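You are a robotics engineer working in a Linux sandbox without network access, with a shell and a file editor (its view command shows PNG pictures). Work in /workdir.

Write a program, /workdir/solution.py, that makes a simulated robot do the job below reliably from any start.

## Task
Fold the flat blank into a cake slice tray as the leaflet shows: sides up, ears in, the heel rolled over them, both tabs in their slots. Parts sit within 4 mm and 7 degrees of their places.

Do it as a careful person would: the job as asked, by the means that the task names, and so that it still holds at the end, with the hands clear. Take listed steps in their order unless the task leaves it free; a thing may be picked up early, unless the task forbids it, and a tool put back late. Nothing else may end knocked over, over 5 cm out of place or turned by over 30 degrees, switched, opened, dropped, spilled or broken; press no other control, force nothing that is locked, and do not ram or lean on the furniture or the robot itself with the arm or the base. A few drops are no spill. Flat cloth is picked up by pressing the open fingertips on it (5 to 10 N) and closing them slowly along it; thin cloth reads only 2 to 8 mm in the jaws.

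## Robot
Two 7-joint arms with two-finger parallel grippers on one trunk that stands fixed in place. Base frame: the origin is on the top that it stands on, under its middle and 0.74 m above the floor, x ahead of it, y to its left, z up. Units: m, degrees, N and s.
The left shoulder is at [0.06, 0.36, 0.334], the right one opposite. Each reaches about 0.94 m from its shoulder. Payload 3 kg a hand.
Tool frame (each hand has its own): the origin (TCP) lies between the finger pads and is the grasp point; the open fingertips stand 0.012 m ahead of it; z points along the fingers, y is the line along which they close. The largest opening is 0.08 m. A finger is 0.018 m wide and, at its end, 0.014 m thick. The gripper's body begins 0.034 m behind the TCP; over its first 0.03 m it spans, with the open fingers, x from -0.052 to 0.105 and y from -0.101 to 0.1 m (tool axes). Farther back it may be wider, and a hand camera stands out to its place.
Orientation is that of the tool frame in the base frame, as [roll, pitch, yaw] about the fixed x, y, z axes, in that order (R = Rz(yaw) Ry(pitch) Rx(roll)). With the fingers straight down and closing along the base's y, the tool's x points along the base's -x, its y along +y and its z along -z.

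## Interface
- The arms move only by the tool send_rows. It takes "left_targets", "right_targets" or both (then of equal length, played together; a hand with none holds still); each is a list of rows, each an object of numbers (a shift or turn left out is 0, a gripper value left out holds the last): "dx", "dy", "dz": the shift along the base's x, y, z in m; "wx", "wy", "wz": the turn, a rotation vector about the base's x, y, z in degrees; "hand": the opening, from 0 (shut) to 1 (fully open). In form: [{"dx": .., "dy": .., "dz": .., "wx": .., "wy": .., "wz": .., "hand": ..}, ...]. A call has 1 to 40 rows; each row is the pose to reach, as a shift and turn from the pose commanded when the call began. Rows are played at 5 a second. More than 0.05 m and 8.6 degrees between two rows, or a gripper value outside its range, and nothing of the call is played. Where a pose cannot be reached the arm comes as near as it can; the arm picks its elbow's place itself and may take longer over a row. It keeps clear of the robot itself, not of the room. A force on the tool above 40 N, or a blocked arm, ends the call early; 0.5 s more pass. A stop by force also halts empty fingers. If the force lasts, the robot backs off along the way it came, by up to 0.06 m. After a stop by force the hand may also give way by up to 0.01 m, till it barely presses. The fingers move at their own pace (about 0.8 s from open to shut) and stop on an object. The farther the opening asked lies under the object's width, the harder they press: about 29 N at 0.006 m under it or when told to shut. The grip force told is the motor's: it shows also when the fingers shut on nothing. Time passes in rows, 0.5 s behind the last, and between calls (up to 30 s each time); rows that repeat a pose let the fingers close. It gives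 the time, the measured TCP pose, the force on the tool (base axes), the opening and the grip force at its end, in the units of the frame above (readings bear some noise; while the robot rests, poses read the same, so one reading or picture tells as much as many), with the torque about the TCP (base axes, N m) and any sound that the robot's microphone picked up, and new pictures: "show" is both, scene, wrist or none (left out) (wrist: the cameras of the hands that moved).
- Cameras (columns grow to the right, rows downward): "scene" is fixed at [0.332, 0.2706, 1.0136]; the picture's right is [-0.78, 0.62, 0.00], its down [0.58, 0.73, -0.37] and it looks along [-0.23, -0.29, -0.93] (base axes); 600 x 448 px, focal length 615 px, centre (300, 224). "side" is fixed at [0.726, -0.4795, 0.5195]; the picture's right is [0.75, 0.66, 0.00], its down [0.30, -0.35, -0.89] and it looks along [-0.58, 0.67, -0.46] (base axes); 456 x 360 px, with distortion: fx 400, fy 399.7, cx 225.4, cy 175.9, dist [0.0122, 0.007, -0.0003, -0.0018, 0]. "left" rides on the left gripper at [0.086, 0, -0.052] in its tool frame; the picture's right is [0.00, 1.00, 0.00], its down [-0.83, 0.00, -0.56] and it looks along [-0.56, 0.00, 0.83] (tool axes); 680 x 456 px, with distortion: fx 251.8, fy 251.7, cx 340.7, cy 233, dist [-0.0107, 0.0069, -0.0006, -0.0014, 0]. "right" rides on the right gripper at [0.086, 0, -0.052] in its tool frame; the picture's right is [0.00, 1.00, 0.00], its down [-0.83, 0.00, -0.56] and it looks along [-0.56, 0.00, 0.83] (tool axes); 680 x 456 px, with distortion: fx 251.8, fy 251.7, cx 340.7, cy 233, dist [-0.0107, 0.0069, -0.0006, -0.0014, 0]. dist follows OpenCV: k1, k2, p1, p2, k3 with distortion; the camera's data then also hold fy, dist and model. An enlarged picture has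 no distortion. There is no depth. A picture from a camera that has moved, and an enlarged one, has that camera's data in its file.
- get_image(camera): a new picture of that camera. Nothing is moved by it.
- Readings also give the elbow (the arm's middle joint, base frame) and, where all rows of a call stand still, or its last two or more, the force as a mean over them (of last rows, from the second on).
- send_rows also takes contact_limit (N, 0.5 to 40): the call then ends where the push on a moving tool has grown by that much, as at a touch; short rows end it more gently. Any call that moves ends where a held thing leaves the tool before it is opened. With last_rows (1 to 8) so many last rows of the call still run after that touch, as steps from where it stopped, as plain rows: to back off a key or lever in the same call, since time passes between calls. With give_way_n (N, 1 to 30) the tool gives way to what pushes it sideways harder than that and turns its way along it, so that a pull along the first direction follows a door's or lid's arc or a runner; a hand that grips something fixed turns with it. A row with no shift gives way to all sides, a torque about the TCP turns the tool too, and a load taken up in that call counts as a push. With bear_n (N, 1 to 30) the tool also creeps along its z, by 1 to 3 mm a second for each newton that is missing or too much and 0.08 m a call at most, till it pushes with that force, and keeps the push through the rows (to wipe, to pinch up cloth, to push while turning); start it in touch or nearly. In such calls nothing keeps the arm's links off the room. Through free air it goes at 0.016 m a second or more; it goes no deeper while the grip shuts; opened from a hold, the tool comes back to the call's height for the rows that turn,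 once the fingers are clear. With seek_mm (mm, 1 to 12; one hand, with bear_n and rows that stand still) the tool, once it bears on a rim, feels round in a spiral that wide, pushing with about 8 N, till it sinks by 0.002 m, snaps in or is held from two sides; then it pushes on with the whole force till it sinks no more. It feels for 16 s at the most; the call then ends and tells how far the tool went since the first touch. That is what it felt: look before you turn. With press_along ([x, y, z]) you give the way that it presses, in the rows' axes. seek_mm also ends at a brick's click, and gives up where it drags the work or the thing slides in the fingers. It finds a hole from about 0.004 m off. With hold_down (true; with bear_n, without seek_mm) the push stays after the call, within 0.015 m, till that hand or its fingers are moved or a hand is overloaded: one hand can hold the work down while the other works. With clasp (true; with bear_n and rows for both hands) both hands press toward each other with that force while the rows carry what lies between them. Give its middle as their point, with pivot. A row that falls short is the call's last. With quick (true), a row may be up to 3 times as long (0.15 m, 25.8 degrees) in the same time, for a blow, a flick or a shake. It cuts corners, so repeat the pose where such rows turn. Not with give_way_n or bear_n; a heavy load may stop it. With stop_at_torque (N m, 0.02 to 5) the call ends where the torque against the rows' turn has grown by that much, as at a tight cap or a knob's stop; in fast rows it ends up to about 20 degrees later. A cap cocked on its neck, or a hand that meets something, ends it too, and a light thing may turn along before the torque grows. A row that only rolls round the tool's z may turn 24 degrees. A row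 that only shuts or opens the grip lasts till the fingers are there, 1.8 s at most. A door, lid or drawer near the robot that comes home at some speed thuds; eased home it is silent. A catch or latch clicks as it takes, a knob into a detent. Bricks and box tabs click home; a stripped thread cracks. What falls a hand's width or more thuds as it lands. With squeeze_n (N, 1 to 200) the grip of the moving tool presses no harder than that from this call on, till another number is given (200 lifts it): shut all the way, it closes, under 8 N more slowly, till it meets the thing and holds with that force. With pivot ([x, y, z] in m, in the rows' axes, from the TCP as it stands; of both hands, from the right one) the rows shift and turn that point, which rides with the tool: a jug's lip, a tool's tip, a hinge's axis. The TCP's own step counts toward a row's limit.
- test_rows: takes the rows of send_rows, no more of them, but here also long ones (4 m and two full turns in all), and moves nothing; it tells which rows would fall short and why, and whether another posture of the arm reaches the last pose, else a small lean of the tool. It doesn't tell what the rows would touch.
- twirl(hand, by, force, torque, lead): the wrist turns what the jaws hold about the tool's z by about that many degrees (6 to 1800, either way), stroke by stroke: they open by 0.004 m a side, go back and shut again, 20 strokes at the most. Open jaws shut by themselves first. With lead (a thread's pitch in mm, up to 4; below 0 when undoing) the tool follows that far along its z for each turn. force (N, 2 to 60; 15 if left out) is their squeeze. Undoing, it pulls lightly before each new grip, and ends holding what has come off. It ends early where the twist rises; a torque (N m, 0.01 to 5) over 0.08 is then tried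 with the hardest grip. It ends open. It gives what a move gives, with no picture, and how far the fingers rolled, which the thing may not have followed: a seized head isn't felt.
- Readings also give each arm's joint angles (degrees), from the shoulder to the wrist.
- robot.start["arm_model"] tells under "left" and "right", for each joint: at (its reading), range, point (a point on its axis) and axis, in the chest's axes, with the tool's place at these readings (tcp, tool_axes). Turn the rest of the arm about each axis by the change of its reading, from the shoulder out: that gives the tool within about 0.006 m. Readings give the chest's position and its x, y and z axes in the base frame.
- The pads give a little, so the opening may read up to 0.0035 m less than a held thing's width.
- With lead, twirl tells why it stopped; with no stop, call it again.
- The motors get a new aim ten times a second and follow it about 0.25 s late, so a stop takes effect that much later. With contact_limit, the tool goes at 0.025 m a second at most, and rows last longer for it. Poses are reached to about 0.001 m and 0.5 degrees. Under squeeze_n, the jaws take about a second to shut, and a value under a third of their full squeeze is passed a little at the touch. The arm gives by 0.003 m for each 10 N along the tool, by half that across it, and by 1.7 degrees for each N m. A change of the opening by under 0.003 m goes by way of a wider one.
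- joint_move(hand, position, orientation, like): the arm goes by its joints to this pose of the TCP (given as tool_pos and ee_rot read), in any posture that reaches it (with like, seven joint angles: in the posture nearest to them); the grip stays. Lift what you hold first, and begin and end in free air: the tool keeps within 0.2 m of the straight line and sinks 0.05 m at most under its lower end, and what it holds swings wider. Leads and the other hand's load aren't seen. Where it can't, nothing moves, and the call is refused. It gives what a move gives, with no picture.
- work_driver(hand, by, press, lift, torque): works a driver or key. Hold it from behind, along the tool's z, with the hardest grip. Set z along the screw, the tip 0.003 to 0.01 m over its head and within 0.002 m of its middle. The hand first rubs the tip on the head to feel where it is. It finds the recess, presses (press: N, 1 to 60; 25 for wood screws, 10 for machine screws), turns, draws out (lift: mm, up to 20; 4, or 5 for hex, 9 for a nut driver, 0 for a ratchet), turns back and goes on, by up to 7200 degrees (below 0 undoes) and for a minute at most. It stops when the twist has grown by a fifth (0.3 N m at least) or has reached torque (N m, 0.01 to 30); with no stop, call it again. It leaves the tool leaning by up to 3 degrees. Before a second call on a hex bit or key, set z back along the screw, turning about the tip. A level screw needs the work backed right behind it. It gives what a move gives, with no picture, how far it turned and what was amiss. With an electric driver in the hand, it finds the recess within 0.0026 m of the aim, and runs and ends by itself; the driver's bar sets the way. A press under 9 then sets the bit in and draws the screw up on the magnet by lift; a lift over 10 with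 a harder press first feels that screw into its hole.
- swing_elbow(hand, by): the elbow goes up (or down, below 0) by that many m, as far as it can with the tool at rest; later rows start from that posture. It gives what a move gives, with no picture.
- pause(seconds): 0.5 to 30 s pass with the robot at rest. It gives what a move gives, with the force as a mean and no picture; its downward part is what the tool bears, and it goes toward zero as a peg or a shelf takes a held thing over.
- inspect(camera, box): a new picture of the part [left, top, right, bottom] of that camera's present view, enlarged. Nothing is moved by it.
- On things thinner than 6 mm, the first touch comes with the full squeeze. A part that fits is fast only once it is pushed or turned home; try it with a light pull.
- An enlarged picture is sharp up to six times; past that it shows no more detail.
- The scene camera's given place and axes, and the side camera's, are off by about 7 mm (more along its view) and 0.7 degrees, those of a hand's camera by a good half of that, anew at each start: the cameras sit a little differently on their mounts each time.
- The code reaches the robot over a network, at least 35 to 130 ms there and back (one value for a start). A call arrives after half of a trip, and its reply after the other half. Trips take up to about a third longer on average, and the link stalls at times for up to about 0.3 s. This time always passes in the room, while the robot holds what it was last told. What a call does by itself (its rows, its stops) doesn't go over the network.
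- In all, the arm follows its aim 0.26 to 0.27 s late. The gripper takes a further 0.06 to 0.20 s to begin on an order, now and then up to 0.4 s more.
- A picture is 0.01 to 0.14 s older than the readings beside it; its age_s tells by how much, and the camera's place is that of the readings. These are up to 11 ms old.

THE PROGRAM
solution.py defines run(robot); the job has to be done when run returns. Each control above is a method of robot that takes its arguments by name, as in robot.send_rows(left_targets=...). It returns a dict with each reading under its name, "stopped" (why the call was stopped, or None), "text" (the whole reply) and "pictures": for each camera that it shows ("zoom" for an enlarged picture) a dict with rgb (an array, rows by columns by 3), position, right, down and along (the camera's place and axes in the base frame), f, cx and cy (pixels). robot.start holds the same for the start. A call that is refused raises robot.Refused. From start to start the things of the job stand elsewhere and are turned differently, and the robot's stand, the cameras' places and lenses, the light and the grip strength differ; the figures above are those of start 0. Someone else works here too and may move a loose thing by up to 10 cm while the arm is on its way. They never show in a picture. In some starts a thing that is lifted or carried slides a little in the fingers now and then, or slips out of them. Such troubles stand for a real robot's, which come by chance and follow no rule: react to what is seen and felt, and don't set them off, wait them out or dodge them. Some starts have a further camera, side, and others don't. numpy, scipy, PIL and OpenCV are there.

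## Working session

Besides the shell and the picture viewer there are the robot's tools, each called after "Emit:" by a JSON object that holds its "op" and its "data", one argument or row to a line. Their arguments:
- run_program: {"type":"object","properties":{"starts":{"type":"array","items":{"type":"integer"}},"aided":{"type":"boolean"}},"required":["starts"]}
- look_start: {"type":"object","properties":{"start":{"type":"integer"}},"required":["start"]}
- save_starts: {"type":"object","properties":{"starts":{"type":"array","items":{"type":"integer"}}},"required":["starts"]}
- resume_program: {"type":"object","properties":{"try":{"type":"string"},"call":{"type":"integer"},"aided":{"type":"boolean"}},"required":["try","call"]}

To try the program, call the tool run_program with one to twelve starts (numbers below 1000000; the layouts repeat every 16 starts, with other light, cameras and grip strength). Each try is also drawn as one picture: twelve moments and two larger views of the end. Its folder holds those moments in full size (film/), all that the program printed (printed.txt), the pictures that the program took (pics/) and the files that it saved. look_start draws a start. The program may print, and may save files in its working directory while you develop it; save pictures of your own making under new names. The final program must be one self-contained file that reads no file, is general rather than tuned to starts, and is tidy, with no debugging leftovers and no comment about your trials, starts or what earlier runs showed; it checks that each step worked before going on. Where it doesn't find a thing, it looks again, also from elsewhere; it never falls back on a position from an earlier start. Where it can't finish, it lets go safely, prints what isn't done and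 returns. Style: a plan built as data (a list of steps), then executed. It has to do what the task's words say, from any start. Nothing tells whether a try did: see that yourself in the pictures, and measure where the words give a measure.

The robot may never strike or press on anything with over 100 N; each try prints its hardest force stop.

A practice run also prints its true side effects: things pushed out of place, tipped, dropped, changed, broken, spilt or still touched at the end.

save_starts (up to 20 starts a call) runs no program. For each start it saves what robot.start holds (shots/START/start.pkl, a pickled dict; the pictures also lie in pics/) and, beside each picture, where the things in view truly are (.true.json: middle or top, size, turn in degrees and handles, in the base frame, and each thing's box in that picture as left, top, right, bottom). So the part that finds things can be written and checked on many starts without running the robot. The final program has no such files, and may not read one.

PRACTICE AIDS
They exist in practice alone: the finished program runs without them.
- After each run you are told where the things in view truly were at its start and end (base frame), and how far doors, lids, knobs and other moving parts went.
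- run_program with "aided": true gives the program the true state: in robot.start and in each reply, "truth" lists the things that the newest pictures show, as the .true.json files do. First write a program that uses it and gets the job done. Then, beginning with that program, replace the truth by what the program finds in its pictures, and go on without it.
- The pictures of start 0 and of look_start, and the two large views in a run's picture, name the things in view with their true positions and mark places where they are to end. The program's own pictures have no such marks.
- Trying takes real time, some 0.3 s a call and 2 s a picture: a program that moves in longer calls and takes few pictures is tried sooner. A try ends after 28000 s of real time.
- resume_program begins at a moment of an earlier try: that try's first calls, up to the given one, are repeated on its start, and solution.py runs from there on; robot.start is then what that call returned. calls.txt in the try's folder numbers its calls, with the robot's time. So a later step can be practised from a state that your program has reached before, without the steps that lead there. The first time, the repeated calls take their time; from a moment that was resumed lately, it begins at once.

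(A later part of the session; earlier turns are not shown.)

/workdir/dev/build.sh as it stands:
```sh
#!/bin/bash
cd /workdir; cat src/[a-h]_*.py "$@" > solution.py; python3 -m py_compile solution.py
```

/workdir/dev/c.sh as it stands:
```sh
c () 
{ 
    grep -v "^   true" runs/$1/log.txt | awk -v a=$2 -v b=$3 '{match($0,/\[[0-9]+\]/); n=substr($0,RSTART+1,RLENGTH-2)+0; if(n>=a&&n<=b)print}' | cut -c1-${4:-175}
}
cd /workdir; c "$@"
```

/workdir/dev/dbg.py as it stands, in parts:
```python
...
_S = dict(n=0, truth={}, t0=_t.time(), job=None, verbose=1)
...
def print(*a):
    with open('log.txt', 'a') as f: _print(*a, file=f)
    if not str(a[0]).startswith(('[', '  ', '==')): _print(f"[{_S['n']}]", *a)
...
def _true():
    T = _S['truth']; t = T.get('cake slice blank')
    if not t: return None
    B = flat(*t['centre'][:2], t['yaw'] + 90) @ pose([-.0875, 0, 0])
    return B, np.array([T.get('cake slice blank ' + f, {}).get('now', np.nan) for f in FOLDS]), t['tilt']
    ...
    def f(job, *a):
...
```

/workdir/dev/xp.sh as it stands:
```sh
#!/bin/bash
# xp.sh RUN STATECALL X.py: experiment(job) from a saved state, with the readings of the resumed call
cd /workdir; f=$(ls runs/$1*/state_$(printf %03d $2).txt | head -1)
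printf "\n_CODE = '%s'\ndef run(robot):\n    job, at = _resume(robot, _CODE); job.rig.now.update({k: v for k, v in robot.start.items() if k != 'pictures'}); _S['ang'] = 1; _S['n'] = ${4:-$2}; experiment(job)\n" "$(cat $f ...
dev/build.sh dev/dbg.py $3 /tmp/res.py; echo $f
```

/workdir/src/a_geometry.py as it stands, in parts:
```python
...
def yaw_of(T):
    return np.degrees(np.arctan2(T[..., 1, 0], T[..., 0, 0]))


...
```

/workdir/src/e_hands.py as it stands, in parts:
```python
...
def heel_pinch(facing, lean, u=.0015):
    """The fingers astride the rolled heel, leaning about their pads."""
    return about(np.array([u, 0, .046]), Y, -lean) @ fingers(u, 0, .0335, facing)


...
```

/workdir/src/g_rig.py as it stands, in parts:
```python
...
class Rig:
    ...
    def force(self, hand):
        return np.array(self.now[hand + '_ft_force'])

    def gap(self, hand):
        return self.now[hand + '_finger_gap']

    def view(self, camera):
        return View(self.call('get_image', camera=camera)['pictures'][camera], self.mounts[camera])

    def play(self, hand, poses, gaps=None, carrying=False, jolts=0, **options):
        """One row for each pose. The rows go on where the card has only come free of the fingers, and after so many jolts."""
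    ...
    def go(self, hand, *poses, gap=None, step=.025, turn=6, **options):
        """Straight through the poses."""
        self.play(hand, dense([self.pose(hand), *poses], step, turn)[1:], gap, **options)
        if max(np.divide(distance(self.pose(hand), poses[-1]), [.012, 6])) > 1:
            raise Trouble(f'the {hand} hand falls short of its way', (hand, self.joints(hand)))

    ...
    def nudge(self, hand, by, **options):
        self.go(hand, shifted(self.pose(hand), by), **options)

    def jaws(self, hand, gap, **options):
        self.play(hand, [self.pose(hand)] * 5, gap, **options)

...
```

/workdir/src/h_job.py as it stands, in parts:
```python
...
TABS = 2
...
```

Emit:
{"op": "run_program", "data": {
  "starts": [114,127,208,209,211,212,213,214,215,216,217,218],
  "aided": true
}}

```text
start 114: the program ran to its end; ended at 950 s after 497 calls; force stops 0; side effects: none; picture: runs/081_start114/film.png
truly, at the start (base frame, m): cake slice blank middle [0.086, -0.157, 0.001], turned -87.0 degrees; leaflet middle [0.376, -0.102, 0.133], turned -85.0 degrees
truly, at the end (base frame, m): cake slice blank middle [0.26, -0.322, 0.001], turned -152.0 degrees
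truly, parts that move: cake slice blank left side turns from 90 (shut) to 0 (open) degrees: -0 at the start, -0 to 118 on the way, 87.8 at the end; cake slice blank right side turns from 90 (shut) to 0 (open) degrees: -0 at the start, -0 to 119.1 on the way, 87.6 at the end; cake slice blank left ear turns from 107 (shut) to 0 (open) degrees: -0 at the start, -0 to 107.4 on the way, 106.9 at the end; cake slice blank heel wall turns from 90 (shut) to 0 (open) degrees: -0 at the start, -0.1 to 91.1 on the way, 90.2 at the end; cake slice blank right ear turns from 107 (shut) to 0 (open) degrees: -0 at the start, -0 to 107.4 on the way, 106.9 at the end; cake slice blank wall top turns from 90 (shut) to 0 (open) degrees: -0 at the start, -0.1 to 102.8 on the way, 86.4 at the end; cake slice blank inner wall turns from 90 (shut) to 0 (open) degrees: -0 at the start, -0.1 to 106.8 on the way, 92.9 at the end
[282] REFUSED joint_move was refused: it found no way there; nothing moved {'left': [66, 2, -2, 152, -60, 35, 33], 'right': [105, 15, -55, 149, -150, -25, 104]} left [83.0, 2.0, -24.0, 151.0, -80.0, 21.0, 47.0] [ 0.283 -0.025  0.146]
[496] the tray is folded

start 127: the program ran to its end; ended at 640 s after 303 calls; force stops 0; side effects: none; picture: runs/081_start127/film.png
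truly, at the start (base frame, m): cake slice blank middle [0.191, 0.053, 0.001], turned -26.0 degrees; letter k block middle [0.23, 0.48, 0.012], turned 98.0 degrees
truly, at the end (base frame, m): cake slice blank middle [0.262, -0.203, 0.001], turned -159.0 degrees
truly, parts that move: cake slice blank heel wall turns from 90 (shut) to 0 (open) degrees: -0 at the start, -0.1 to 90.8 on the way, 90.4 at the end; cake slice blank left side turns from 90 (shut) to 0 (open) degrees: -0 at the start, -0 to 117.7 on the way, 88.6 at the end; cake slice blank right side turns from 90 (shut) to 0 (open) degrees: -0 at the start, -0 to 117.9 on the way, 86.8 at the end; cake slice blank wall top turns from 90 (shut) to 0 (open) degrees: -0 at the start, -0 to 103 on the way, 87.1 at the end; cake slice blank left ear turns from 107 (shut) to 0 (open) degrees: -0 at the start, -0 to 107.5 on the way, 107 at the end; cake slice blank right ear turns from 107 (shut) to 0 (open) degrees: -0 at the start, -0 to 109.1 on the way, 106.9 at the end; cake slice blank inner wall turns from 90 (shut) to 0 (open) degrees: -0 at the start, -0 to 104.1 on the way, 92.8 at the end
[223] raise the heel wall: the left hand does not meet the edge of the card
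[303] the tray is folded

start 208: the program ran to its end; ended at 529 s after 251 calls; force stops 0; side effects: none; picture: runs/081_start208/film.png
truly, at the start (base frame, m): cake slice blank middle [0.193, 0.028, 0.001], turned -153.0 degrees; letter k block middle [0.23, 0.48, 0.012], turned 98.0 degrees
truly, at the end (base frame, m): cake slice blank middle [0.255, 0.204, 0.001], turned -21.0 degrees
truly, parts that move: cake slice blank left ear turns from 107 (shut) to 0 (open) degrees: -0 at the start, -0 to 107.1 on the way, 106.9 at the end; cake slice blank left side turns from 90 (shut) to 0 (open) degrees: -0 at the start, -0 to 119.2 on the way, 87.1 at the end; cake slice blank heel wall turns from 90 (shut) to 0 (open) degrees: -0 at the start, -0.1 to 90.9 on the way, 90.3 at the end; cake slice blank wall top turns from 90 (shut) to 0 (open) degrees: -0 at the start, -0 to 102.6 on the way, 87.3 at the end; cake slice blank right side turns from 90 (shut) to 0 (open) degrees: -0 at the start, -0 to 117.8 on the way, 87.9 at the end; cake slice blank inner wall turns from 90 (shut) to 0 (open) degrees: -0 at the start, -0 to 98.7 on the way, 92.6 at the end; cake slice blank right ear turns from 107 (shut) to 0 (open) degrees: -0 at the start, -0 to 107.3 on the way, 106.9 at the end
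[251] the tray is folded

start 209: the program ran to its end; ended at 610 s after 324 calls; force stops 0; side effects: none; picture: runs/081_start209/film.png
truly, at the start (base frame, m): cake slice blank middle [0.17, -0.008, 0.001], turned 9.0 degrees; leaflet middle [0.437, 0.021, 0.133], turned -75.0 degrees
truly, at the end (base frame, m): cake slice blank middle [0.278, -0.203, 0.001], turned -164.0 degrees
truly, parts that move: cake slice blank right ear turns from 107 (shut) to 0 (open) degrees: -0 at the start, -0 to 107 on the way, 106.9 at the end; cake slice blank right side turns from 90 (shut) to 0 (open) degrees: -0 at the start, -0 to 117.2 on the way, 87.5 at the end; cake slice blank heel wall turns from 90 (shut) to 0 (open) degrees: -0 at the start, -0.4 to 90.7 on the way, 90.2 at the end; cake slice blank wall top turns from 90 (shut) to 0 (open) degrees: -0 at the start, -0 to 102 on the way, 87.2 at the end; cake slice blank inner wall turns from 90 (shut) to 0 (open) degrees: -0 at the start, -0 to 110.1 on the way, 92.6 at the end; cake slice blank left side turns from 90 (shut) to 0 (open) degrees: -0 at the start, -0 to 118.3 on the way, 88.3 at the end; cake slice blank left ear turns from 107 (shut) to 0 (open) degrees: -0 at the start, -0 to 131.2 on the way, 106.9 at the end
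[228] turn the right ear in: the ear does not stay in
[324] the tray is folded

start 211: the program ran to its end; ended at 538 s after 264 calls; force stops 0; side effects: none; picture: runs/081_start211/film.png
truly, at the start (base frame, m): cake slice blank middle [0.17, -0.032, 0.001], turned 68.0 degrees; leaflet middle [0.504, 0.01, 0.133], turned -89.0 degrees; cake slice blank right ear middle [0.295, 0.016, 0.001], turned to -0.0 degrees (shut 107.0, open 0.0); cake slice blank inner wall middle [0.338, -0.098, 0.001], turned to -0.0 degrees (shut 90.0, open 0.0); cake slice blank wall top middle [0.31, -0.087, 0.001], turned to -0.0 degrees (shut 90.0, open 0.0); cake slice blank heel wall middle [0.28, -0.075, 0.001], turned to -0.0 degrees (shut 90.0, open 0.0); cake slice blank left ear middle [0.228, -0.152, 0.001], turned to -0.0 degrees (shut 107.0, open 0.0); cake slice blank right side middle [0.182, 0.025, 0.001], turned to -0.0 degrees (shut 90.0, open 0.0)
truly, at the end (base frame, m): cake slice blank middle [0.31, 0.13, 0.001], turned 10.0 degrees
truly, parts that move: cake slice blank right ear turns from 107 (shut) to 0 (open) degrees: -0 at the start, -0 to 107.3 on the way, 106.9 at the end; cake slice blank inner wall turns from 90 (shut) to 0 (open) degrees: -0 at the start, -0 to 108.5 on the way, 92.3 at the end; cake slice blank wall top turns from 90 (shut) to 0 (open) degrees: -0 at the start, -0 to 102.2 on the way, 87 at the end; cake slice blank heel wall turns from 90 (shut) to 0 (open) degrees: -0 at the start, -0.1 to 90.7 on the way, 89.9 at the end; cake slice blank left ear turns from 107 (shut) to 0 (open) degrees: -0 at the start, -0 to 107.3 on the way, 106.9 at the end; cake slice blank right side turns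 from 90 (shut) to 0 (open) degrees: -0 at the start, -0 to 117.5 on the way, 88.8 at the end; cake slice blank left side turns from 90 (shut) to 0 (open) degrees: -0 at the start, -0 to 118.1 on the way, 88.7 at the end
[264] the tray is folded

start 212: the program ran to its end; ended at 571 s after 283 calls; force stops 1, the hardest at 40 N; side effects: none; picture: runs/081_start212/film.png
truly, at the start (base frame, m): cake slice blank middle [0.187, -0.039, 0.001], turned -61.0 degrees; leaflet middle [0.478, -0.11, 0.133], turned -87.0 degrees; cake slice blank right side middle [0.223, -0.085, 0.001], turned to -0.0 degrees (shut 90.0, open 0.0); cake slice blank right ear middle [0.144, -0.165, 0.001], turned to -0.0 degrees (shut 107.0, open 0.0)
truly, at the end (base frame, m): cake slice blank middle [0.354, 0.143, 0.001], turned -40.0 degrees
truly, parts that move: cake slice blank right side turns from 90 (shut) to 0 (open) degrees: -0 at the start, -0 to 118.1 on the way, 87.3 at the end; cake slice blank right ear turns from 107 (shut) to 0 (open) degrees: -0 at the start, -0 to 107.4 on the way, 106.9 at the end; cake slice blank heel wall turns from 90 (shut) to 0 (open) degrees: -0 at the start, -0.1 to 91.2 on the way, 90.3 at the end; cake slice blank left side turns from 90 (shut) to 0 (open) degrees: -0 at the start, -0 to 118.2 on the way, 87.2 at the end; cake slice blank left ear turns from 107 (shut) to 0 (open) degrees: -0 at the start, -0 to 107.5 on the way, 106.9 at the end; cake slice blank wall top turns from 90 (shut) to 0 (open) degrees: -0 at the start, -0.1 to 101.3 on the way, 86.7 at the end; cake slice blank inner wall turns from 90 (shut) to 0 (open) degrees: -0 at the start, -0.1 to 102.4 on the way, 92.5 at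 the end
[283] the tray is folded

start 213: the program ran to its end; ended at 583 s after 281 calls; force stops 0; side effects: none; picture: runs/081_start213/film.png
truly, at the start (base frame, m): cake slice blank middle [0.139, 0.013, 0.001], turned 2.0 degrees; leaflet middle [0.41, -0.126, 0.133], turned -103.0 degrees; cake slice blank right ear middle [0.232, -0.082, 0.001], turned to -0.0 degrees (shut 107.0, open 0.0); cake slice blank right side middle [0.196, 0.025, 0.001], turned to -0.0 degrees (shut 90.0, open 0.0); cake slice blank inner wall middle [0.144, -0.167, 0.001], turned to -0.0 degrees (shut 90.0, open 0.0); cake slice blank wall top middle [0.144, -0.137, 0.001], turned to -0.0 degrees (shut 90.0, open 0.0)
truly, at the end (base frame, m): cake slice blank middle [0.335, 0.134, 0.001], turned -50.0 degrees
truly, parts that move: cake slice blank right ear turns from 107 (shut) to 0 (open) degrees: -0 at the start, -0 to 107.1 on the way, 106.9 at the end; cake slice blank right side turns from 90 (shut) to 0 (open) degrees: -0 at the start, -0 to 119.6 on the way, 87.2 at the end; cake slice blank inner wall turns from 90 (shut) to 0 (open) degrees: -0 at the start, -0 to 99.5 on the way, 92.5 at the end; cake slice blank wall top turns from 90 (shut) to 0 (open) degrees: -0 at the start, -0 to 104.2 on the way, 87.2 at the end; cake slice blank heel wall turns from 90 (shut) to 0 (open) degrees: -0 at the start, -0.1 to 90.9 on the way, 90.3 at the end; cake slice blank left side turns from 90 (shut) to 0 (open) degrees: -0 at the start, -0 to 119.6 on the way, 88.2 at the end; cake slice blank left ear turns from 107 (shut) to 0 (open) degrees: -0 at the start, -0 to 107.4 on the way, 107 at the end
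[281] the tray is folded

start 214: the program ran to its end; ended at 482 s after 255 calls; force stops 0; side effects: none; picture: runs/081_start214/film.png
truly, at the start (base frame, m): cake slice blank middle [0.174, 0.033, 0.001], turned -9.0 degrees; leaflet middle [0.513, 0.047, 0.133], turned -90.0 degrees; cake slice blank right side middle [0.232, 0.034, 0.001], turned to -0.0 degrees (shut 90.0, open 0.0)
truly, at the end (base frame, m): cake slice blank middle [0.365, -0.187, 0.001], turned -151.0 degrees
truly, parts that move: cake slice blank right side turns from 90 (shut) to 0 (open) degrees: -0 at the start, -0 to 118.1 on the way, 88.3 at the end; cake slice blank right ear turns from 107 (shut) to 0 (open) degrees: -0 at the start, -0 to 107.5 on the way, 107 at the end; cake slice blank heel wall turns from 90 (shut) to 0 (open) degrees: -0 at the start, -0.2 to 90.9 on the way, 90.3 at the end; cake slice blank left side turns from 90 (shut) to 0 (open) degrees: -0 at the start, -0 to 119.1 on the way, 87.4 at the end; cake slice blank wall top turns from 90 (shut) to 0 (open) degrees: -0 at the start, -0 to 103 on the way, 87 at the end; cake slice blank inner wall turns from 90 (shut) to 0 (open) degrees: -0 at the start, -0 to 105.2 on the way, 92.3 at the end; cake slice blank left ear turns from 107 (shut) to 0 (open) degrees: -0 at the start, -0 to 107.1 on the way, 106.9 at the end
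[255] the tray is folded

start 215: the program ran to its end; ended at 572 s after 280 calls; force stops 0; side effects: none; picture: runs/081_start215/film.png
truly, at the start (base frame, m): cake slice blank middle [0.293, -0.001, 0.001], turned -148.0 degrees; leaflet middle [0.514, -0.135, 0.133], turned -88.0 degrees; cake slice blank left ear middle [0.317, 0.13, 0.001], turned to -0.0 degrees (shut 107.0, open 0.0); cake slice blank left side middle [0.347, 0.021, 0.001], turned to -0.0 degrees (shut 90.0, open 0.0); cake slice blank right side middle [0.249, -0.041, 0.001], turned to -0.0 degrees (shut 90.0, open 0.0)
truly, at the end (base frame, m): cake slice blank middle [0.373, 0.146, 0.001], turned -40.0 degrees
truly, parts that move: cake slice blank left ear turns from 107 (shut) to 0 (open) degrees: -0 at the start, -0 to 107.3 on the way, 106.9 at the end; cake slice blank left side turns from 90 (shut) to 0 (open) degrees: -0 at the start, -0 to 117.3 on the way, 88.9 at the end; cake slice blank right side turns from 90 (shut) to 0 (open) degrees: -0 at the start, -0 to 119.2 on the way, 88.8 at the end; cake slice blank heel wall turns from 90 (shut) to 0 (open) degrees: -0 at the start, -0.1 to 90.7 on the way, 89.8 at the end; cake slice blank right ear turns from 107 (shut) to 0 (open) degrees: -0 at the start, -0 to 124.1 on the way, 106.9 at the end; cake slice blank wall top turns from 90 (shut) to 0 (open) degrees: -0 at the start, -0 to 103.5 on the way, 87.2 at the end; cake slice blank inner wall turns from 90 (shut) to 0 (open) degrees: -0 at the start, -0 to 106.7 on the way, 92 at the end
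[280] the tray is folded

start 216: the program ran to its end; ended at 550 s after 253 calls; force stops 1, the hardest at 40 N; side effects: none; picture: runs/081_start216/film.png
truly, at the start (base frame, m): cake slice blank middle [0.183, 0.033, 0.001], turned 24.0 degrees; cake slice blank right ear middle [0.306, -0.019, 0.001], turned to -0.0 degrees (shut 107.0, open 0.0); cake slice blank inner wall middle [0.257, -0.131, 0.001], turned to -0.0 degrees (shut 90.0, open 0.0)
truly, at the end (base frame, m): cake slice blank middle [0.283, -0.21, 0.001], turned -159.0 degrees
truly, parts that move: cake slice blank right ear turns from 107 (shut) to 0 (open) degrees: -0 at the start, -0 to 107.2 on the way, 106.9 at the end; cake slice blank inner wall turns from 90 (shut) to 0 (open) degrees: -0 at the start, -0 to 100.2 on the way, 92.6 at the end; cake slice blank right side turns from 90 (shut) to 0 (open) degrees: -0 at the start, -0 to 117.6 on the way, 87.3 at the end; cake slice blank heel wall turns from 90 (shut) to 0 (open) degrees: -0 at the start, -0.1 to 91 on the way, 90.3 at the end; cake slice blank wall top turns from 90 (shut) to 0 (open) degrees: -0 at the start, -0 to 103 on the way, 87.2 at the end; cake slice blank left side turns from 90 (shut) to 0 (open) degrees: -0 at the start, -0 to 116.5 on the way, 88 at the end; cake slice blank left ear turns from 107 (shut) to 0 (open) degrees: -0 at the start, -0 to 107.4 on the way, 106.9 at the end
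[253] the tray is folded

start 217: the program ran to its end; ended at 538 s after 324 calls; force stops 0; side effects: none; picture: runs/081_start217/film.png
truly, at the start (base frame, m): cake slice blank middle [0.228, -0.094, 0.001], turned 35.0 degrees; leaflet middle [0.492, -0.094, 0.133], turned -97.0 degrees; cake slice blank inner wall middle [0.331, -0.242, 0.001], turned to -0.0 degrees (shut 90.0, open 0.0); cake slice blank wall top middle [0.314, -0.217, 0.001], turned to -0.0 degrees (shut 90.0, open 0.0); letter y block middle [0.15, -0.49, 0.012], turned 93.0 degrees; cake slice blank heel wall middle [0.295, -0.19, 0.001], turned to -0.0 degrees (shut 90.0, open 0.0); letter e block middle [0.16, -0.56, 0.012], turned -80.0 degrees; cake slice blank left ear middle [0.21, -0.226, 0.001], turned to -0.0 degrees (shut 107.0, open 0.0); cake slice blank right ear middle [0.359, -0.123, 0.001], turned to -0.0 degrees (shut 107.0, open 0.0); letter k block middle [0.07, -0.48, 0.012], turned -82.0 degrees; letter b block middle [0.08, -0.55, 0.012], turned -96.0 degrees; leaflet middle [0.489, -0.81, 0.133], turned -90.0 degrees; cake slice blank right side middle [0.27, -0.052, 0.001], turned to -0.0 degrees (shut 90.0, open 0.0)
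truly, at the end (base frame, m): cake slice blank middle [0.382, 0.163, 0.001], turned -28.0 degrees
truly, parts that move: cake slice blank inner wall turns from 90 (shut) to 0 (open) degrees: -0 at the start, -0 to 107.3 on the way, 92 at the end; cake slice blank wall top turns from 90 (shut) to 0 (open) degrees: -0 at the start, -0 to 103.7 on the way, 87.3 at the end; cake slice blank heel wall turns from 90 (shut) to 0 (open) degrees: -0 at the start, -0.1 to 91.2 on the way, 90.3 at the end; cake slice blank left ear turns from 107 (shut) to 0 (open) degrees: -0 at the start, -0 to 107.4 on the way, 106.9 at the end; cake slice blank right ear turns from 107 (shut) to 0 (open) degrees: -0 at the start, -0 to 107.4 on the way, 106.9 at the end; cake slice blank right side turns from 90 (shut) to 0 (open) degrees: -0 at the start, -0 to 117.6 on the way, 87.3 at the end; cake slice blank left side turns from 90 (shut) to 0 (open) degrees: -0 at the start, -0 to 119.9 on the way, 87.3 at the end
[324] the tray is folded

start 218: the program ran to its end; ended at 608 s after 327 calls; force stops 0; side effects: none; picture: runs/081_start218/film.png
truly, at the start (base frame, m): cake slice blank middle [0.233, 0.068, 0.001], turned -151.0 degrees; cake slice blank left side middle [0.289, 0.086, 0.001], turned to -0.0 degrees (shut 90.0, open 0.0); cake slice blank left ear middle [0.266, 0.197, 0.001], turned to -0.0 degrees (shut 107.0, open 0.0); cake slice blank right side middle [0.188, 0.031, 0.001], turned to -0.0 degrees (shut 90.0, open 0.0); letter b block middle [0.22, 0.65, 0.012], turned 84.0 degrees
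truly, at the end (base frame, m): cake slice blank middle [0.282, 0.209, 0.001], turned -20.0 degrees
truly, parts that move: cake slice blank left side turns from 90 (shut) to 0 (open) degrees: -0 at the start, -0 to 118 on the way, 87.8 at the end; cake slice blank left ear turns from 107 (shut) to 0 (open) degrees: -0 at the start, -0 to 107.4 on the way, 106.9 at the end; cake slice blank right side turns from 90 (shut) to 0 (open) degrees: -0 at the start, -0 to 119.3 on the way, 87.9 at the end; cake slice blank wall top turns from 90 (shut) to 0 (open) degrees: -0 at the start, -0 to 105.1 on the way, 87.8 at the end; cake slice blank inner wall turns from 90 (shut) to 0 (open) degrees: -0 at the start, -0 to 106.8 on the way, 91.5 at the end; cake slice blank heel wall turns from 90 (shut) to 0 (open) degrees: -0 at the start, -0.1 to 91 on the way, 90.1 at the end; cake slice blank right ear turns from 107 (shut) to 0 (open) degrees: -0 at the start, -0 to 107.4 on the way, 106.9 at the end
[327] the tray is folded
```

```bash
cd /workdir; grep -n "STOP" runs/081*/log.txt | grep -v "left the tool" | cut -c1-200; for r in runs/081*; do echo -n "$r: "; awk '/press the tabs/{f=1} f&&/ n12 /{printf "rock %s; ", $0 ~ /TEXT/ ? "click" : $NF} f&&/click/{printf "click at Fz %s", $13} /take the hands/{f=0}' $r/log.txt; echo; done; grep -h LEAFLET runs/081*/log.txt | head; dev/c.sh 081_start127 205 226 170 | awk '!/ fit /||!s[$1]++'; dev/c.sh 081_start209 200 240 190 | awk '!/ fit /||!s[$1]++'
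```

```text
runs/081_start212/log.txt:328:  [266] send r n1 p 0.9 -0.8 32.6 F 0.2 0.3 1.0 g 6.5/11 STOP stopped in row 1 (left hand): the force on the tool passed its limit at 40 N (the readings are from after th
runs/081_start216/log.txt:230:  [204] send l n1 p -142.5 12.4 0.4 F 0.3 0.5 0.4 g 0.0/0 STOP stopped in row 1 (left hand): the force on the tool passed its limit at 40 N (the readings are from after t
runs/081_start114: rock 6.1/32; rock 6.6/32; rock 6.2/32; rock 6.7/32; rock 6.7/32; click at Fz g
runs/081_start127: rock 7.8/15; rock 6.6/15; click at Fz g
runs/081_start208: rock 9.8/16; rock 6.5/15; click at Fz g
runs/081_start209: rock 7.0/13; click at Fz g
runs/081_start211: rock 6.3/18; click at Fz g
runs/081_start212: rock 8.7/15; rock 6.4/18; click at Fz g
runs/081_start213: rock 11.4/16; rock 6.8/14; click at Fz g
runs/081_start214: rock 7.7/16; rock 6.7/16; click at Fz g
runs/081_start215: rock 6.7/13; click at Fz g
runs/081_start216: rock 9.1/15; rock 6.6/15; click at Fz g
runs/081_start217: rock 6.3/30; rock 6.4/30; rock 6.4/31; rock 6.4/31; rock 6.4/31; rock 6.5/31; click at Fz g
runs/081_start218: rock 6.6/10; rock 6.2/37; rock 6.2/36; rock 6.1/37; rock 6.2/36; rock 6.2/37; click at Fz g
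[139] LEAFLET MOVED [0.492, -0.094, 0.133] [0.493, -0.093, 0.133] -97.0
  [205] send r n5 p 165.3 -1.0 19.8 F -0.3 0.5 -0.6 g 44.3/0
  [206] send r n1 p 165.2 -0.8 22.6 F 0.3 -0.1 -1.1 g 44.3/0
  [207] send r n1 p 165.4 0.0 19.5 F 0.2 -0.3 -0.7 g 44.3/1
  [208] send r n1 p 165.5 0.3 16.4 F 0.1 -0.0 0.1 g 44.3/0
  [209] send r n1 p 165.3 0.2 13.0 F 0.4 0.5 -0.7 g 44.3/0
  [210] send r n1 p 165.2 0.5 10.6 F -0.3 -0.6 -0.1 g 44.3/0
  [211] send r n1 p 165.2 0.3 9.3 F 0.6 -0.6 8.7 g 44.3/0
  [212] send r n1 p 165.0 0.6 9.2 F 1.0 -0.8 12.6 g 44.4/1
  [213] send r n1 p 164.9 0.6 9.1 F 1.2 -0.1 16.9 g 44.4/1
[215] fit 0.2304 -0.1213 -69.5 moved [-5.107 0.415] 0.4 folds [65 64 90 93 0 0 0] agree 0.76 93 stray 0.00 doubt 0.2 0.3 0.1 | err -0.7 0.3 0.5 true [66 65 87 86 0 0 0]
  [216] send l n4 p -79.8 0.4 131.9 F 0.3 0.3 -1.1 g 0.1/21 STOP stopped in row 2 (right hand): the held thing left the tool; the commanded pose is now the measured one
  [217] send l n4 p -142.7 10.9 74.9 F 0.6 0.5 0.2 g 0.1/22
  [218] send l n3 p -142.6 12.0 6.2 F -0.7 -0.1 0.1 g 0.1/22
  [219] send l n2 p -143.7 12.2 3.6 F -1.1 -1.1 -0.8 g 0.1/22
  [220] send l n1 p -143.5 12.3 1.6 F -0.7 -0.2 -0.5 g 0.1/22
  [221] send l n1 p -143.7 12.3 0.6 F 0.0 0.0 -0.7 g 0.1/22
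  [222] send l n6 bear p -136.7 12.4 0.3 F -0.9 0.1 0.2 g 0.1/22
  [223] send l n6 bear p -131.3 12.0 0.2 F -1.3 -0.5 -0.4 g 0.1/21
  [224] send l n6 p -131.2 13.4 141.4 F 0.8 0.0 -0.4 g 0.1/22
  [225] send r n5 p 169.2 -1.3 10.5 F -0.4 -0.4 -0.4 g 80.3/0
  [226] send r n1 p 169.0 -1.7 18.8 F 0.6 -0.5 -0.2 g 80.3/0
  [200] join r n0 p 335.4 154.5 319.2 F -0.5 0.2 -0.5 g 79.9/0 q [11, -21, 0, 149, -62, 58, 8] dq 1
  [201] join r n0 p 237.7 207.5 181.7 F 0.5 0.2 0.9 g 79.9/0 q [32, -4, -26, 150, -108, 18, 29] dq 2
  [202] join r n0 p 199.7 0.2 89.7 F 0.3 -0.4 0.1 g 79.9/0 q [56, 12, -55, 152, -153, -23, 47] dq 0
  [203] join l n0 p -60.3 -0.1 89.7 F 0.0 -0.2 -0.4 g 79.8/0 q [76, 12, -7, 144, 4, 24, 86] dq 0
[205] fit 0.2490 -0.1337 -70.8 moved [ 0.403 -0.841] -0.1 folds [56 55 0 0 0 0 0] agree 1.45 136 stray 0.00 doubt 0.2 0.2 0.1 | err 0.6 0.6 0.2 true [56 56 0 0 0 1 0]
  [206] send r n4 p 200.2 0.5 19.4 F 0.2 -0.9 1.1 g 79.9/0
  [207] send r n5 p 165.1 -0.2 20.1 F -0.4 0.0 0.6 g 79.9/0
  [208] send r n5 p 165.1 -0.3 19.9 F -0.7 1.2 0.6 g 16.4/10
  [209] send r n1 p 164.9 -0.4 19.1 F 0.3 -0.0 9.3 g 16.4/11
  [210] send r n1 p 165.9 -0.4 16.4 F 2.5 -1.2 9.7 g 16.0/10
  [211] send r n1 p 165.4 -0.3 14.2 F 0.7 -1.0 10.3 g 15.7/8
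  [212] send r n1 p 165.3 -0.3 14.0 F 1.8 1.2 21.1 g 15.2/10
[214] fit 0.2502 -0.1322 -71.4 moved [-1.015 1.614] -0.6 folds [90 89 0 0 0 0 0] agree 0.54 67 stray 0.01 doubt 0.2 0.3 0.1 | err 0.2 0.0 -0.4 true [92 90 0 0 0 1 0]
  [215] send l n6 p -65.7 82.5 42.1 F 0.6 0.6 0.2 g 79.8/0
  [216] send l n39 p -72.4 36.5 42.6 F -0.6 -0.3 -0.2 g 79.8/0
  [217] send l n2 p -72.6 36.3 89.3 F -0.4 0.6 0.3 g 79.8/0
  [218] send l n2 p -60.1 0.2 90.0 F 0.1 -1.3 0.4 g 79.8/0
[220] fit 0.2485 -0.1320 -70.8 moved [-0.73 -1.549] 0.6 folds [90 89 90 0 0 0 0] agree 0.48 60 stray 0.01 doubt 0.3 0.3 0.2 | err -0.2 0.4 0.2 true [ 92 89 131 0 0 1 0]
== [220] turn the right ear in t 834
[222] fit 0.2484 -0.1320 -70.7 moved [-0.102 -0.016] 0.1 folds [90 89 90 0 0 0 0] agree 0.48 60 stray 0.01 doubt 0.3 0.3 0.2 | err -0.3 0.5 0.3 true [ 92 89 131 0 0 1 0]
  [223] send l n6 p -65.8 -81.6 42.2 F 0.0 0.1 1.2 g 79.8/0
  [224] send l n39 p -73.2 -37.0 42.0 F -0.5 -0.5 0.6 g 79.8/0
  [225] send l n2 p -73.5 -35.7 90.4 F 0.3 -0.0 0.0 g 79.8/0
  [226] send l n2 p -59.8 -0.6 89.6 F 0.1 -0.0 0.2 g 79.8/0
[228] fit 0.2534 -0.1295 -72.9 moved [-0.657 5.485] -2.1 folds [90 89 90 90 0 0 0] agree 0.53 67 stray 0.01 doubt 0.2 0.3 0.1 | err 0.2 0.1 0.1 true [ 92 90 127 86 0 1 0]
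  [229] send r n1 p 167.5 1.0 14.9 F 0.5 -0.4 0.5 g 14.9/10
  [230] send r n5 p 167.4 0.9 14.8 F -0.5 -0.5 -0.2 g 80.3/0
  [231] send r n1 p 167.2 0.7 19.8 F -0.5 -0.0 -0.3 g 80.3/0
  [232] send r n2 p 202.5 1.8 19.1 F -0.5 -1.2 0.1 g 80.3/0
  [233] send r n3 p 201.9 0.7 89.2 F 0.1 0.3 0.6 g 80.3/0
[235] fit 0.2525 -0.1249 -72.6 moved [-4.645 0.539] 0.3 folds [58 58 89 38 0 0 0] agree 0.93 99 stray 0.05 doubt 0.3 0.4 0.2 | err -0.3 0.8 0.4 true [58 58 88 86 0 1 0]
== [235] turn the right ear in t 885
[237] leaflet [ 0.344 -0.003] 15 score 0.70
[237] setup ears of 1: ease 11 merit 3 [ 0.252 -0.125] -73 tip right -90 way 1 [[57, 12, -55, 152, -154, -23, 52], [75, 11, -7, 145, 3, 24, 83]] t 891
[237] setup ears of 30133: ease 11 merit 3 [ 0.252 -0.125] -73 tip right -90 way 1 [[57, 12, -55, 152, -154, -23, 52], [75, 11, -7, 145, 3, 24, 83]] t 971
[237] setup ears of 1: ease 11 merit 3 [ 0.252 -0.125] -73 tip right -90 way 1 [[57, 12, -55, 152, -154, -23, 52], [75, 11, -7, 145, 3, 24, 83]] t 971
  [238] join r n0 p 200.4 0.1 90.4 F -0.5 0.1 -0.2 g 80.3/0 q [58, 12, -56, 152, -154, -23, 51] dq 1
  [239] join l n0 p -59.7 0.3 90.0 F -0.2 -0.7 -0.6 g 79.8/0 q [74, 12, -6, 145, 3, 24, 83] dq 1
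```

View /workdir/runs/081_start209/film.png

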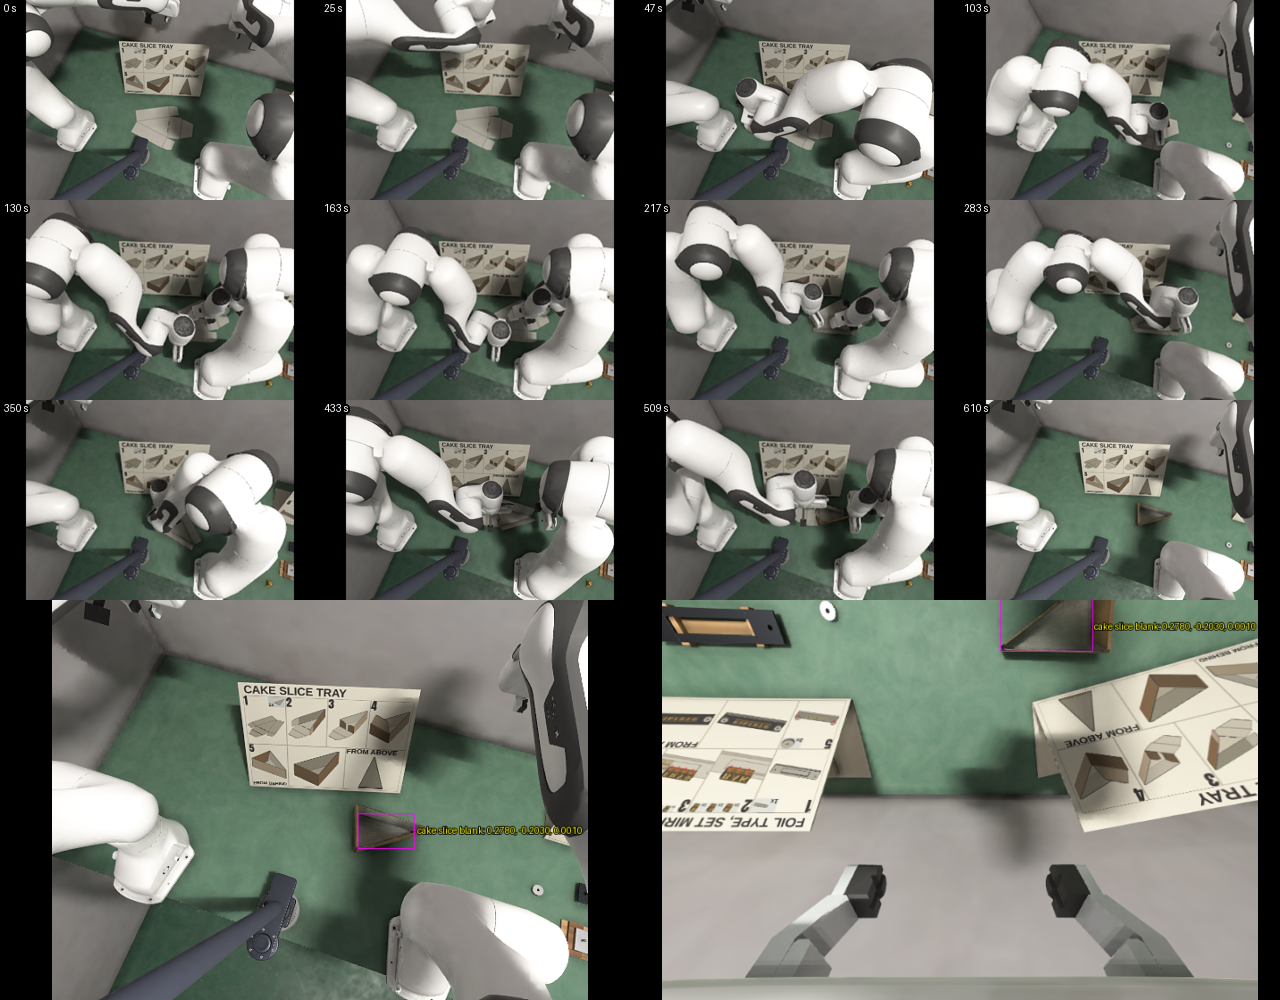

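```bash
cd /workdir; for s in 114 217 218 212; do echo "#### $s"; awk '/press the tabs/{f=1} f{print} /take the hands/{f=0}' runs/081_start$s/log.txt | cut -c1-110 | awk 'NR<20 || /n12|click|STOP|n5/ || NR%4==0' | head -60; done
```

```text
#### 114
== [411] press the tabs into their slots t 1516
  [412] send l n1 p 5.1 -0.4 32.5 F 9.7 1.5 -1.0 g 17.3/5
  [413] send l n12 p -0.5 -0.6 34.6 F 5.2 0.3 0.1 g 6.1/32
  [414] send l n1 p -0.4 -0.8 33.7 F 4.1 0.1 1.1 g 6.1/31
  [415] send l n1 p -0.2 -0.7 33.6 F 2.4 1.7 4.8 g 6.1/31
  [416] send l n1 p -0.0 -0.7 33.4 F 4.0 -0.8 7.1 g 6.1/31
  [417] send l n1 p 0.1 -0.6 33.4 F 1.8 -0.8 9.8 g 6.1/30
  [418] send l n1 p 0.4 -0.5 33.5 F -0.1 1.4 12.2 g 6.1/31
  [419] send l n1 p 0.5 -0.4 33.5 F -0.1 0.0 13.4 g 6.1/31
  [420] send l n1 p 0.7 -0.5 33.4 F 0.9 1.3 15.8 g 6.1/31
  [421] send l n1 p 0.7 -0.5 33.4 F 0.1 1.1 17.0 g 6.1/31
  [422] send l n1 p 0.8 -0.5 33.4 F -2.4 1.9 22.5 g 6.1/31
  [423] send l n1 p 1.0 -0.8 33.3 F -3.8 1.4 24.2 g 6.1/31
  [424] send l n1 p 0.8 -0.8 33.3 F 5.2 -0.4 7.1 g 6.2/31
  [425] send l n1 p 0.4 -0.9 33.4 F 7.0 -0.7 1.1 g 6.2/31
  [426] send l n12 p 0.1 0.5 33.3 F 6.5 -0.1 -0.1 g 6.6/32
  [427] send l n1 p 0.1 0.4 33.3 F 3.5 -0.0 2.9 g 6.4/31
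  [428] send l n1 p 0.2 0.3 33.2 F 3.1 0.3 5.1 g 6.4/31
  [429] send l n1 p 0.5 0.3 33.2 F 2.0 -1.6 9.3 g 6.4/32
  [430] send l n1 p 0.6 0.2 33.1 F 0.8 -0.4 11.6 g 6.4/32
  [434] send l n1 p 1.1 0.1 33.2 F -0.7 0.7 20.0 g 6.4/32
  [438] send l n12 p 0.1 -0.1 33.1 F 4.8 -0.6 0.9 g 6.2/32
  [442] send l n1 p 0.6 -0.1 33.0 F -0.0 -0.4 10.3 g 6.2/31
  [446] send l n1 p 0.9 0.0 32.9 F -2.7 0.5 21.0 g 6.7/32
  [450] send l n1 p 0.6 0.4 32.8 F 4.9 -1.4 1.8 g 6.7/32
  [451] send l n12 p 0.2 -0.0 32.9 F 3.5 -2.0 1.1 g 6.7/32
  [454] send l n1 p 0.4 0.1 32.8 F 0.7 -0.6 7.7 g 6.7/32
  [458] send l n1 p 1.0 -0.1 32.7 F -4.8 1.6 20.0 g 6.7/32
  [462] send l n1 p 1.7 -0.3 32.4 F -4.5 1.3 26.5 g 6.7/32
  [465] send l n12 p 0.2 -0.1 32.9 F 4.2 -1.1 0.3 g 6.7/32
  [466] send l n1 p 0.2 -0.2 32.6 F 3.2 -0.6 3.0 g 6.7/32
  [470] send l n1 p 0.7 -0.2 32.5 F -1.0 -0.5 14.5 g 6.7/32
  [474] send l n1 p 1.2 -0.4 32.3 F -3.8 1.2 24.5 g 6.7/32
  [475] send l n1 p 1.0 -0.4 32.3 F 2.5 -1.7 6.9 g 6.8/32 TEXT ['heard: click, click']
  [477] send l n5 p 1.0 -0.2 32.4 F 0.5 -0.3 -0.5 g 30.4/0
== [477] take the hands off t 1599
#### 217
== [222] press the tabs into their slots t 1290
  [223] send r n1 p 4.5 0.5 32.2 F 8.9 -0.4 0.2 g 16.9/4
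  [224] send r n12 p 0.1 -0.4 34.2 F 3.1 -0.6 -0.1 g 6.3/30
  [225] send r n1 p 0.2 -0.4 33.7 F 2.3 -1.6 -0.7 g 6.3/31
  [226] send r n1 p 0.2 -0.1 33.1 F 0.9 -2.9 2.6 g 6.3/31
  [227] send r n1 p 0.3 -0.3 32.9 F 2.0 -1.2 4.8 g 6.3/31
  [228] send r n1 p 0.4 -0.3 32.8 F 3.4 -2.7 8.2 g 6.3/31
  [229] send r n1 p 0.6 -0.3 32.7 F 0.2 -1.0 10.7 g 6.3/31
  [230] send r n1 p 0.6 -0.3 32.7 F 0.9 -1.9 13.0 g 6.3/31
  [231] send r n1 p 0.8 -0.5 32.8 F -1.8 -0.2 17.1 g 6.3/30
  [232] send r n1 p 0.9 -0.4 32.8 F -0.4 -0.8 19.3 g 6.3/30
  [233] send r n1 p 1.0 -0.5 32.7 F -3.8 -1.6 22.7 g 6.3/31
  [234] send r n1 p 1.2 -0.5 32.7 F -5.6 -2.3 25.7 g 6.3/31
  [235] send r n1 p 0.7 -0.6 32.7 F 5.7 -0.9 2.8 g 6.4/31
  [236] send r n1 p 0.4 -0.4 32.8 F 5.7 -1.5 1.4 g 6.4/31
  [237] send r n12 p 0.4 0.2 33.2 F 2.5 -2.0 0.1 g 6.4/30
  [238] send r n1 p 0.4 0.1 32.7 F 3.2 -1.0 2.9 g 6.4/31
  [239] send r n1 p 0.3 -0.2 32.4 F 1.0 -0.9 6.1 g 6.4/31
  [240] send r n1 p 0.6 -0.2 32.4 F 0.6 -0.9 7.7 g 6.4/31
  [241] send r n1 p 0.7 -0.3 32.4 F -0.7 -0.2 11.9 g 6.4/31
  [245] send r n1 p 1.3 -0.5 32.4 F -3.8 -2.0 23.1 g 6.4/31
  [249] send r n12 p 0.5 0.1 33.1 F 2.4 -1.5 -0.4 g 6.4/31
  [253] send r n1 p 0.7 -0.3 32.1 F 0.7 -0.8 7.9 g 6.4/32
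  [257] send r n1 p 1.3 0.1 31.9 F -6.3 -0.1 24.2 g 6.4/31
  [260] send r n12 p 0.3 0.7 33.9 F 4.7 -1.7 0.2 g 6.4/31
  [261] send r n1 p 0.1 0.5 33.2 F 2.0 -1.7 1.3 g 6.4/31
  [265] send r n1 p 0.7 0.5 32.3 F 1.0 -2.9 11.2 g 6.4/32
  [269] send r n1 p 1.1 0.3 32.2 F -3.0 -1.5 20.4 g 6.4/31
  [273] send r n12 p 0.3 0.8 33.7 F 2.4 -2.3 -0.9 g 6.4/31
  [277] send r n1 p 0.8 0.5 32.2 F -2.5 -2.1 9.6 g 6.4/32
  [281] send r n1 p 1.4 0.4 32.1 F -2.3 -2.8 18.5 g 6.1/31
  [285] send r n1 p 1.2 0.8 32.2 F 3.2 -3.3 2.2 g 6.5/32
  [286] send r n12 p 0.2 -0.5 33.0 F 3.7 -1.4 -0.5 g 6.5/31
  [289] send r n1 p 0.5 -0.4 32.1 F 1.3 -0.9 6.4 g 6.5/31
  [293] send r n1 p 1.1 -0.5 32.1 F -1.8 -1.8 14.9 g 6.5/31
  [297] send r n1 p 1.0 -0.4 32.0 F 4.9 -4.0 5.2 g 6.5/32
  [299] send r n5 p 0.5 -0.0 32.0 F -0.6 -0.1 -0.6 g 30.3/0
  [301] send r n2 p 2.0 -0.8 66.3 F -1.0 0.2 -0.5 g 0.1/30
  [305] send r n1 p 1.9 -0.6 62.8 F 0.1 0.3 -0.4 g 0.1/30
  [307] send r n1 p 2.1 -0.9 62.1 F -0.2 -0.3 3.5 g 0.1/30 TEXT ['heard: click, click']
  [309] send r n1 p 2.0 -0.8 63.2 F 0.7 1.3 -0.3 g 0.1/30
#### 218
== [235] press the tabs into their slots t 1223
  [236] send r n1 p 4.6 -1.0 32.8 F 7.6 0.8 -1.4 g 16.8/4
  [237] send r n12 p -1.0 0.9 34.3 F 3.3 -1.0 1.3 g 6.6/10
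  [238] send r n1 p -0.7 0.6 33.9 F 1.4 0.9 3.5 g 6.1/37
  [239] send r n1 p -0.4 0.6 33.9 F 2.9 -1.0 6.1 g 6.1/36
  [240] send r n1 p -0.4 0.6 33.9 F 2.4 -2.0 9.3 g 6.1/36
  [241] send r n1 p -0.1 0.9 33.5 F -2.2 -1.9 13.2 g 6.1/36
  [242] send r n1 p 0.1 0.9 33.4 F -1.0 -1.9 17.5 g 6.1/36
  [243] send r n1 p 0.1 0.9 33.4 F -0.2 0.3 19.4 g 6.1/36
  [244] send r n1 p 0.2 1.0 33.4 F -3.2 -2.0 23.5 g 6.1/36
  [245] send r n1 p 0.3 1.0 33.4 F -2.3 -1.5 23.9 g 6.1/37
  [246] send r n1 p 0.4 1.0 33.3 F -4.6 -2.3 26.0 g 6.1/36
  [247] send r n1 p 0.1 1.1 33.4 F 2.1 -0.4 7.5 g 6.1/36
  [248] send r n1 p -0.1 1.1 33.8 F 4.7 -0.7 0.6 g 6.1/36
  [249] send r n12 p 0.4 -0.2 34.1 F -1.1 0.7 2.1 g 6.2/37
  [250] send r n1 p 0.6 -0.3 33.9 F -1.0 0.1 1.2 g 6.2/36
  [251] send r n1 p 0.6 -0.3 33.8 F -0.1 1.8 4.8 g 6.2/37
  [252] send r n1 p 0.8 -0.3 33.8 F -4.0 0.1 10.3 g 6.2/37
  [253] send r n1 p 0.9 -0.2 33.7 F -4.3 0.5 13.1 g 6.2/36
  [254] send r n1 p 1.0 -0.3 33.7 F -5.2 0.6 15.4 g 6.2/36
  [258] send r n1 p 1.3 -0.2 33.4 F -6.7 -1.3 26.3 g 6.2/36
  [261] send r n12 p 0.5 -0.2 33.5 F -2.1 0.9 3.7 g 6.2/36
  [262] send r n1 p 0.6 -0.1 33.5 F -1.9 0.4 6.5 g 6.2/37
  [266] send r n1 p 0.9 -0.1 33.4 F -6.9 0.3 20.4 g 6.2/36
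  [270] send r n12 p 0.9 0.2 34.2 F -1.3 -0.2 0.9 g 6.1/37
  [274] send r n1 p 0.4 -0.4 33.5 F -3.7 -0.5 10.9 g 6.2/37
  [278] send r n1 p 0.8 -0.4 33.4 F -4.6 -1.1 23.9 g 6.2/37
  [282] send r n12 p 0.5 1.0 33.9 F 0.9 1.8 1.2 g 6.2/36
  [286] send r n1 p 0.5 0.4 33.4 F -4.9 -1.0 14.4 g 6.2/37
  [290] send r n1 p 1.2 0.4 33.1 F -5.4 0.5 24.9 g 6.2/36
  [293] send r n12 p 0.6 -0.0 33.3 F 1.8 0.2 2.9 g 6.2/37
  [294] send r n1 p 0.6 0.3 33.2 F -1.3 -0.3 5.2 g 6.2/36
  [298] send r n1 p 0.9 0.4 33.2 F -7.3 -0.7 18.9 g 6.2/37
  [302] send r n1 p 0.6 -0.3 33.9 F 0.9 1.1 -1.6 g 6.2/37
  [303] send r n5 p 0.5 -0.4 34.0 F -0.6 -0.4 0.1 g 30.2/0
  [306] send r n1 p 2.0 -1.3 65.8 F 0.5 0.6 -0.4 g 0.0/29
  [309] send r n1 p 3.1 -0.8 62.3 F 0.2 -0.2 3.4 g 0.0/29 TEXT ['heard: click, click']
  [310] send r n1 p 3.0 -0.9 62.4 F -0.8 -0.1 -0.1 g 0.0/29
#### 212
== [258] press the tabs into their slots t 1340
  [259] send r n1 p 4.9 -0.6 34.1 F 9.3 0.2 -3.9 g 17.9/5
  [260] send r n12 p 1.1 0.7 34.1 F 4.0 -0.7 3.7 g 8.7/15
  [261] send r n12 p 0.3 -1.0 33.8 F 5.7 0.0 -0.5 g 6.4/18
  [262] send r n1 p 0.4 -0.8 33.6 F 4.1 0.2 4.9 g 6.6/11
  [263] send r n1 p 0.5 -0.7 33.6 F 3.9 -1.3 5.7 g 6.6/11
  [264] send r n1 p 0.6 -0.7 33.3 F 4.4 1.4 10.3 g 6.6/11
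  [265] send r n1 p 1.0 -0.8 33.0 F 1.7 -0.6 9.7 g 6.6/11
  [266] send r n1 p 0.9 -0.8 32.6 F 0.2 0.3 1.0 g 6.5/11 STOP stopped in row 1 (left hand): the force on the t
  [267] send r n1 p 1.1 -0.8 32.5 F -1.4 -0.2 2.4 g 6.5/11
  [268] send r n5 p 1.2 -0.5 31.5 F -0.5 0.1 -0.3 g 29.8/0
== [268] take the hands off t 1361
```

```bash
cd /workdir; cat > dev/x6.py <<'EOF'
def see(job, tag):
    h = job.setup.heel; job.rig.view(h); B, f, tilt = _true(); E = np.linalg.inv(job.card.frame) @ B
    a = np.radians(np.cumsum(f[4:])); e = np.array([.0605, .0045, .059]); u, z = -(e * np.cos(a)).sum(), (e * np.sin(a)).sum()
    print(f'see {tag}:', f.round(1), f'tab u {u*1000:.1f} z {z*1000:.1f}', 'heel', (E[:2, 3] * 1000).round(1), f'yaw {yaw_of(E):.0f} tilt {tilt} clicks {job.rig.clicks}')
def experiment(job):
    rig, heel, facing = job.rig, job.setup.heel, job.setup.facing; _S['ang'] = 0
    rocking = [job.card.frame @ heel_pinch(facing, lean) for lean in (-3, -3, -3, -1.5, 0, 1.5, 3, 4, 2, 0, -1.5, -3)]
    rig.go(heel, job.card.frame @ heel_pinch(facing, -3, .004), step=.01)
    for squeeze in (16, 16, 16, 22, 30):
        rig.play(heel, rocking, 0, jolts=1, squeeze_n=squeeze); see(job, 'rocked')
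        if rig.gap(heel) < .0075: break
    rig.jaws(heel, 0, squeeze_n=200); see(job, 'hard')
    rig.jaws(heel, .005); see(job, 'eased')
    for _ in range(12):
        if rig.clicks < TABS and rig.force(heel)[2] < 24:
            rig.nudge(heel, -.0012 * Z, jolts=1)
    see(job, 'pushed')
EOF
dev/xp.sh 075_start127 256 dev/x6.py 256
```

```text
runs/075_start127/state_256.txt
```

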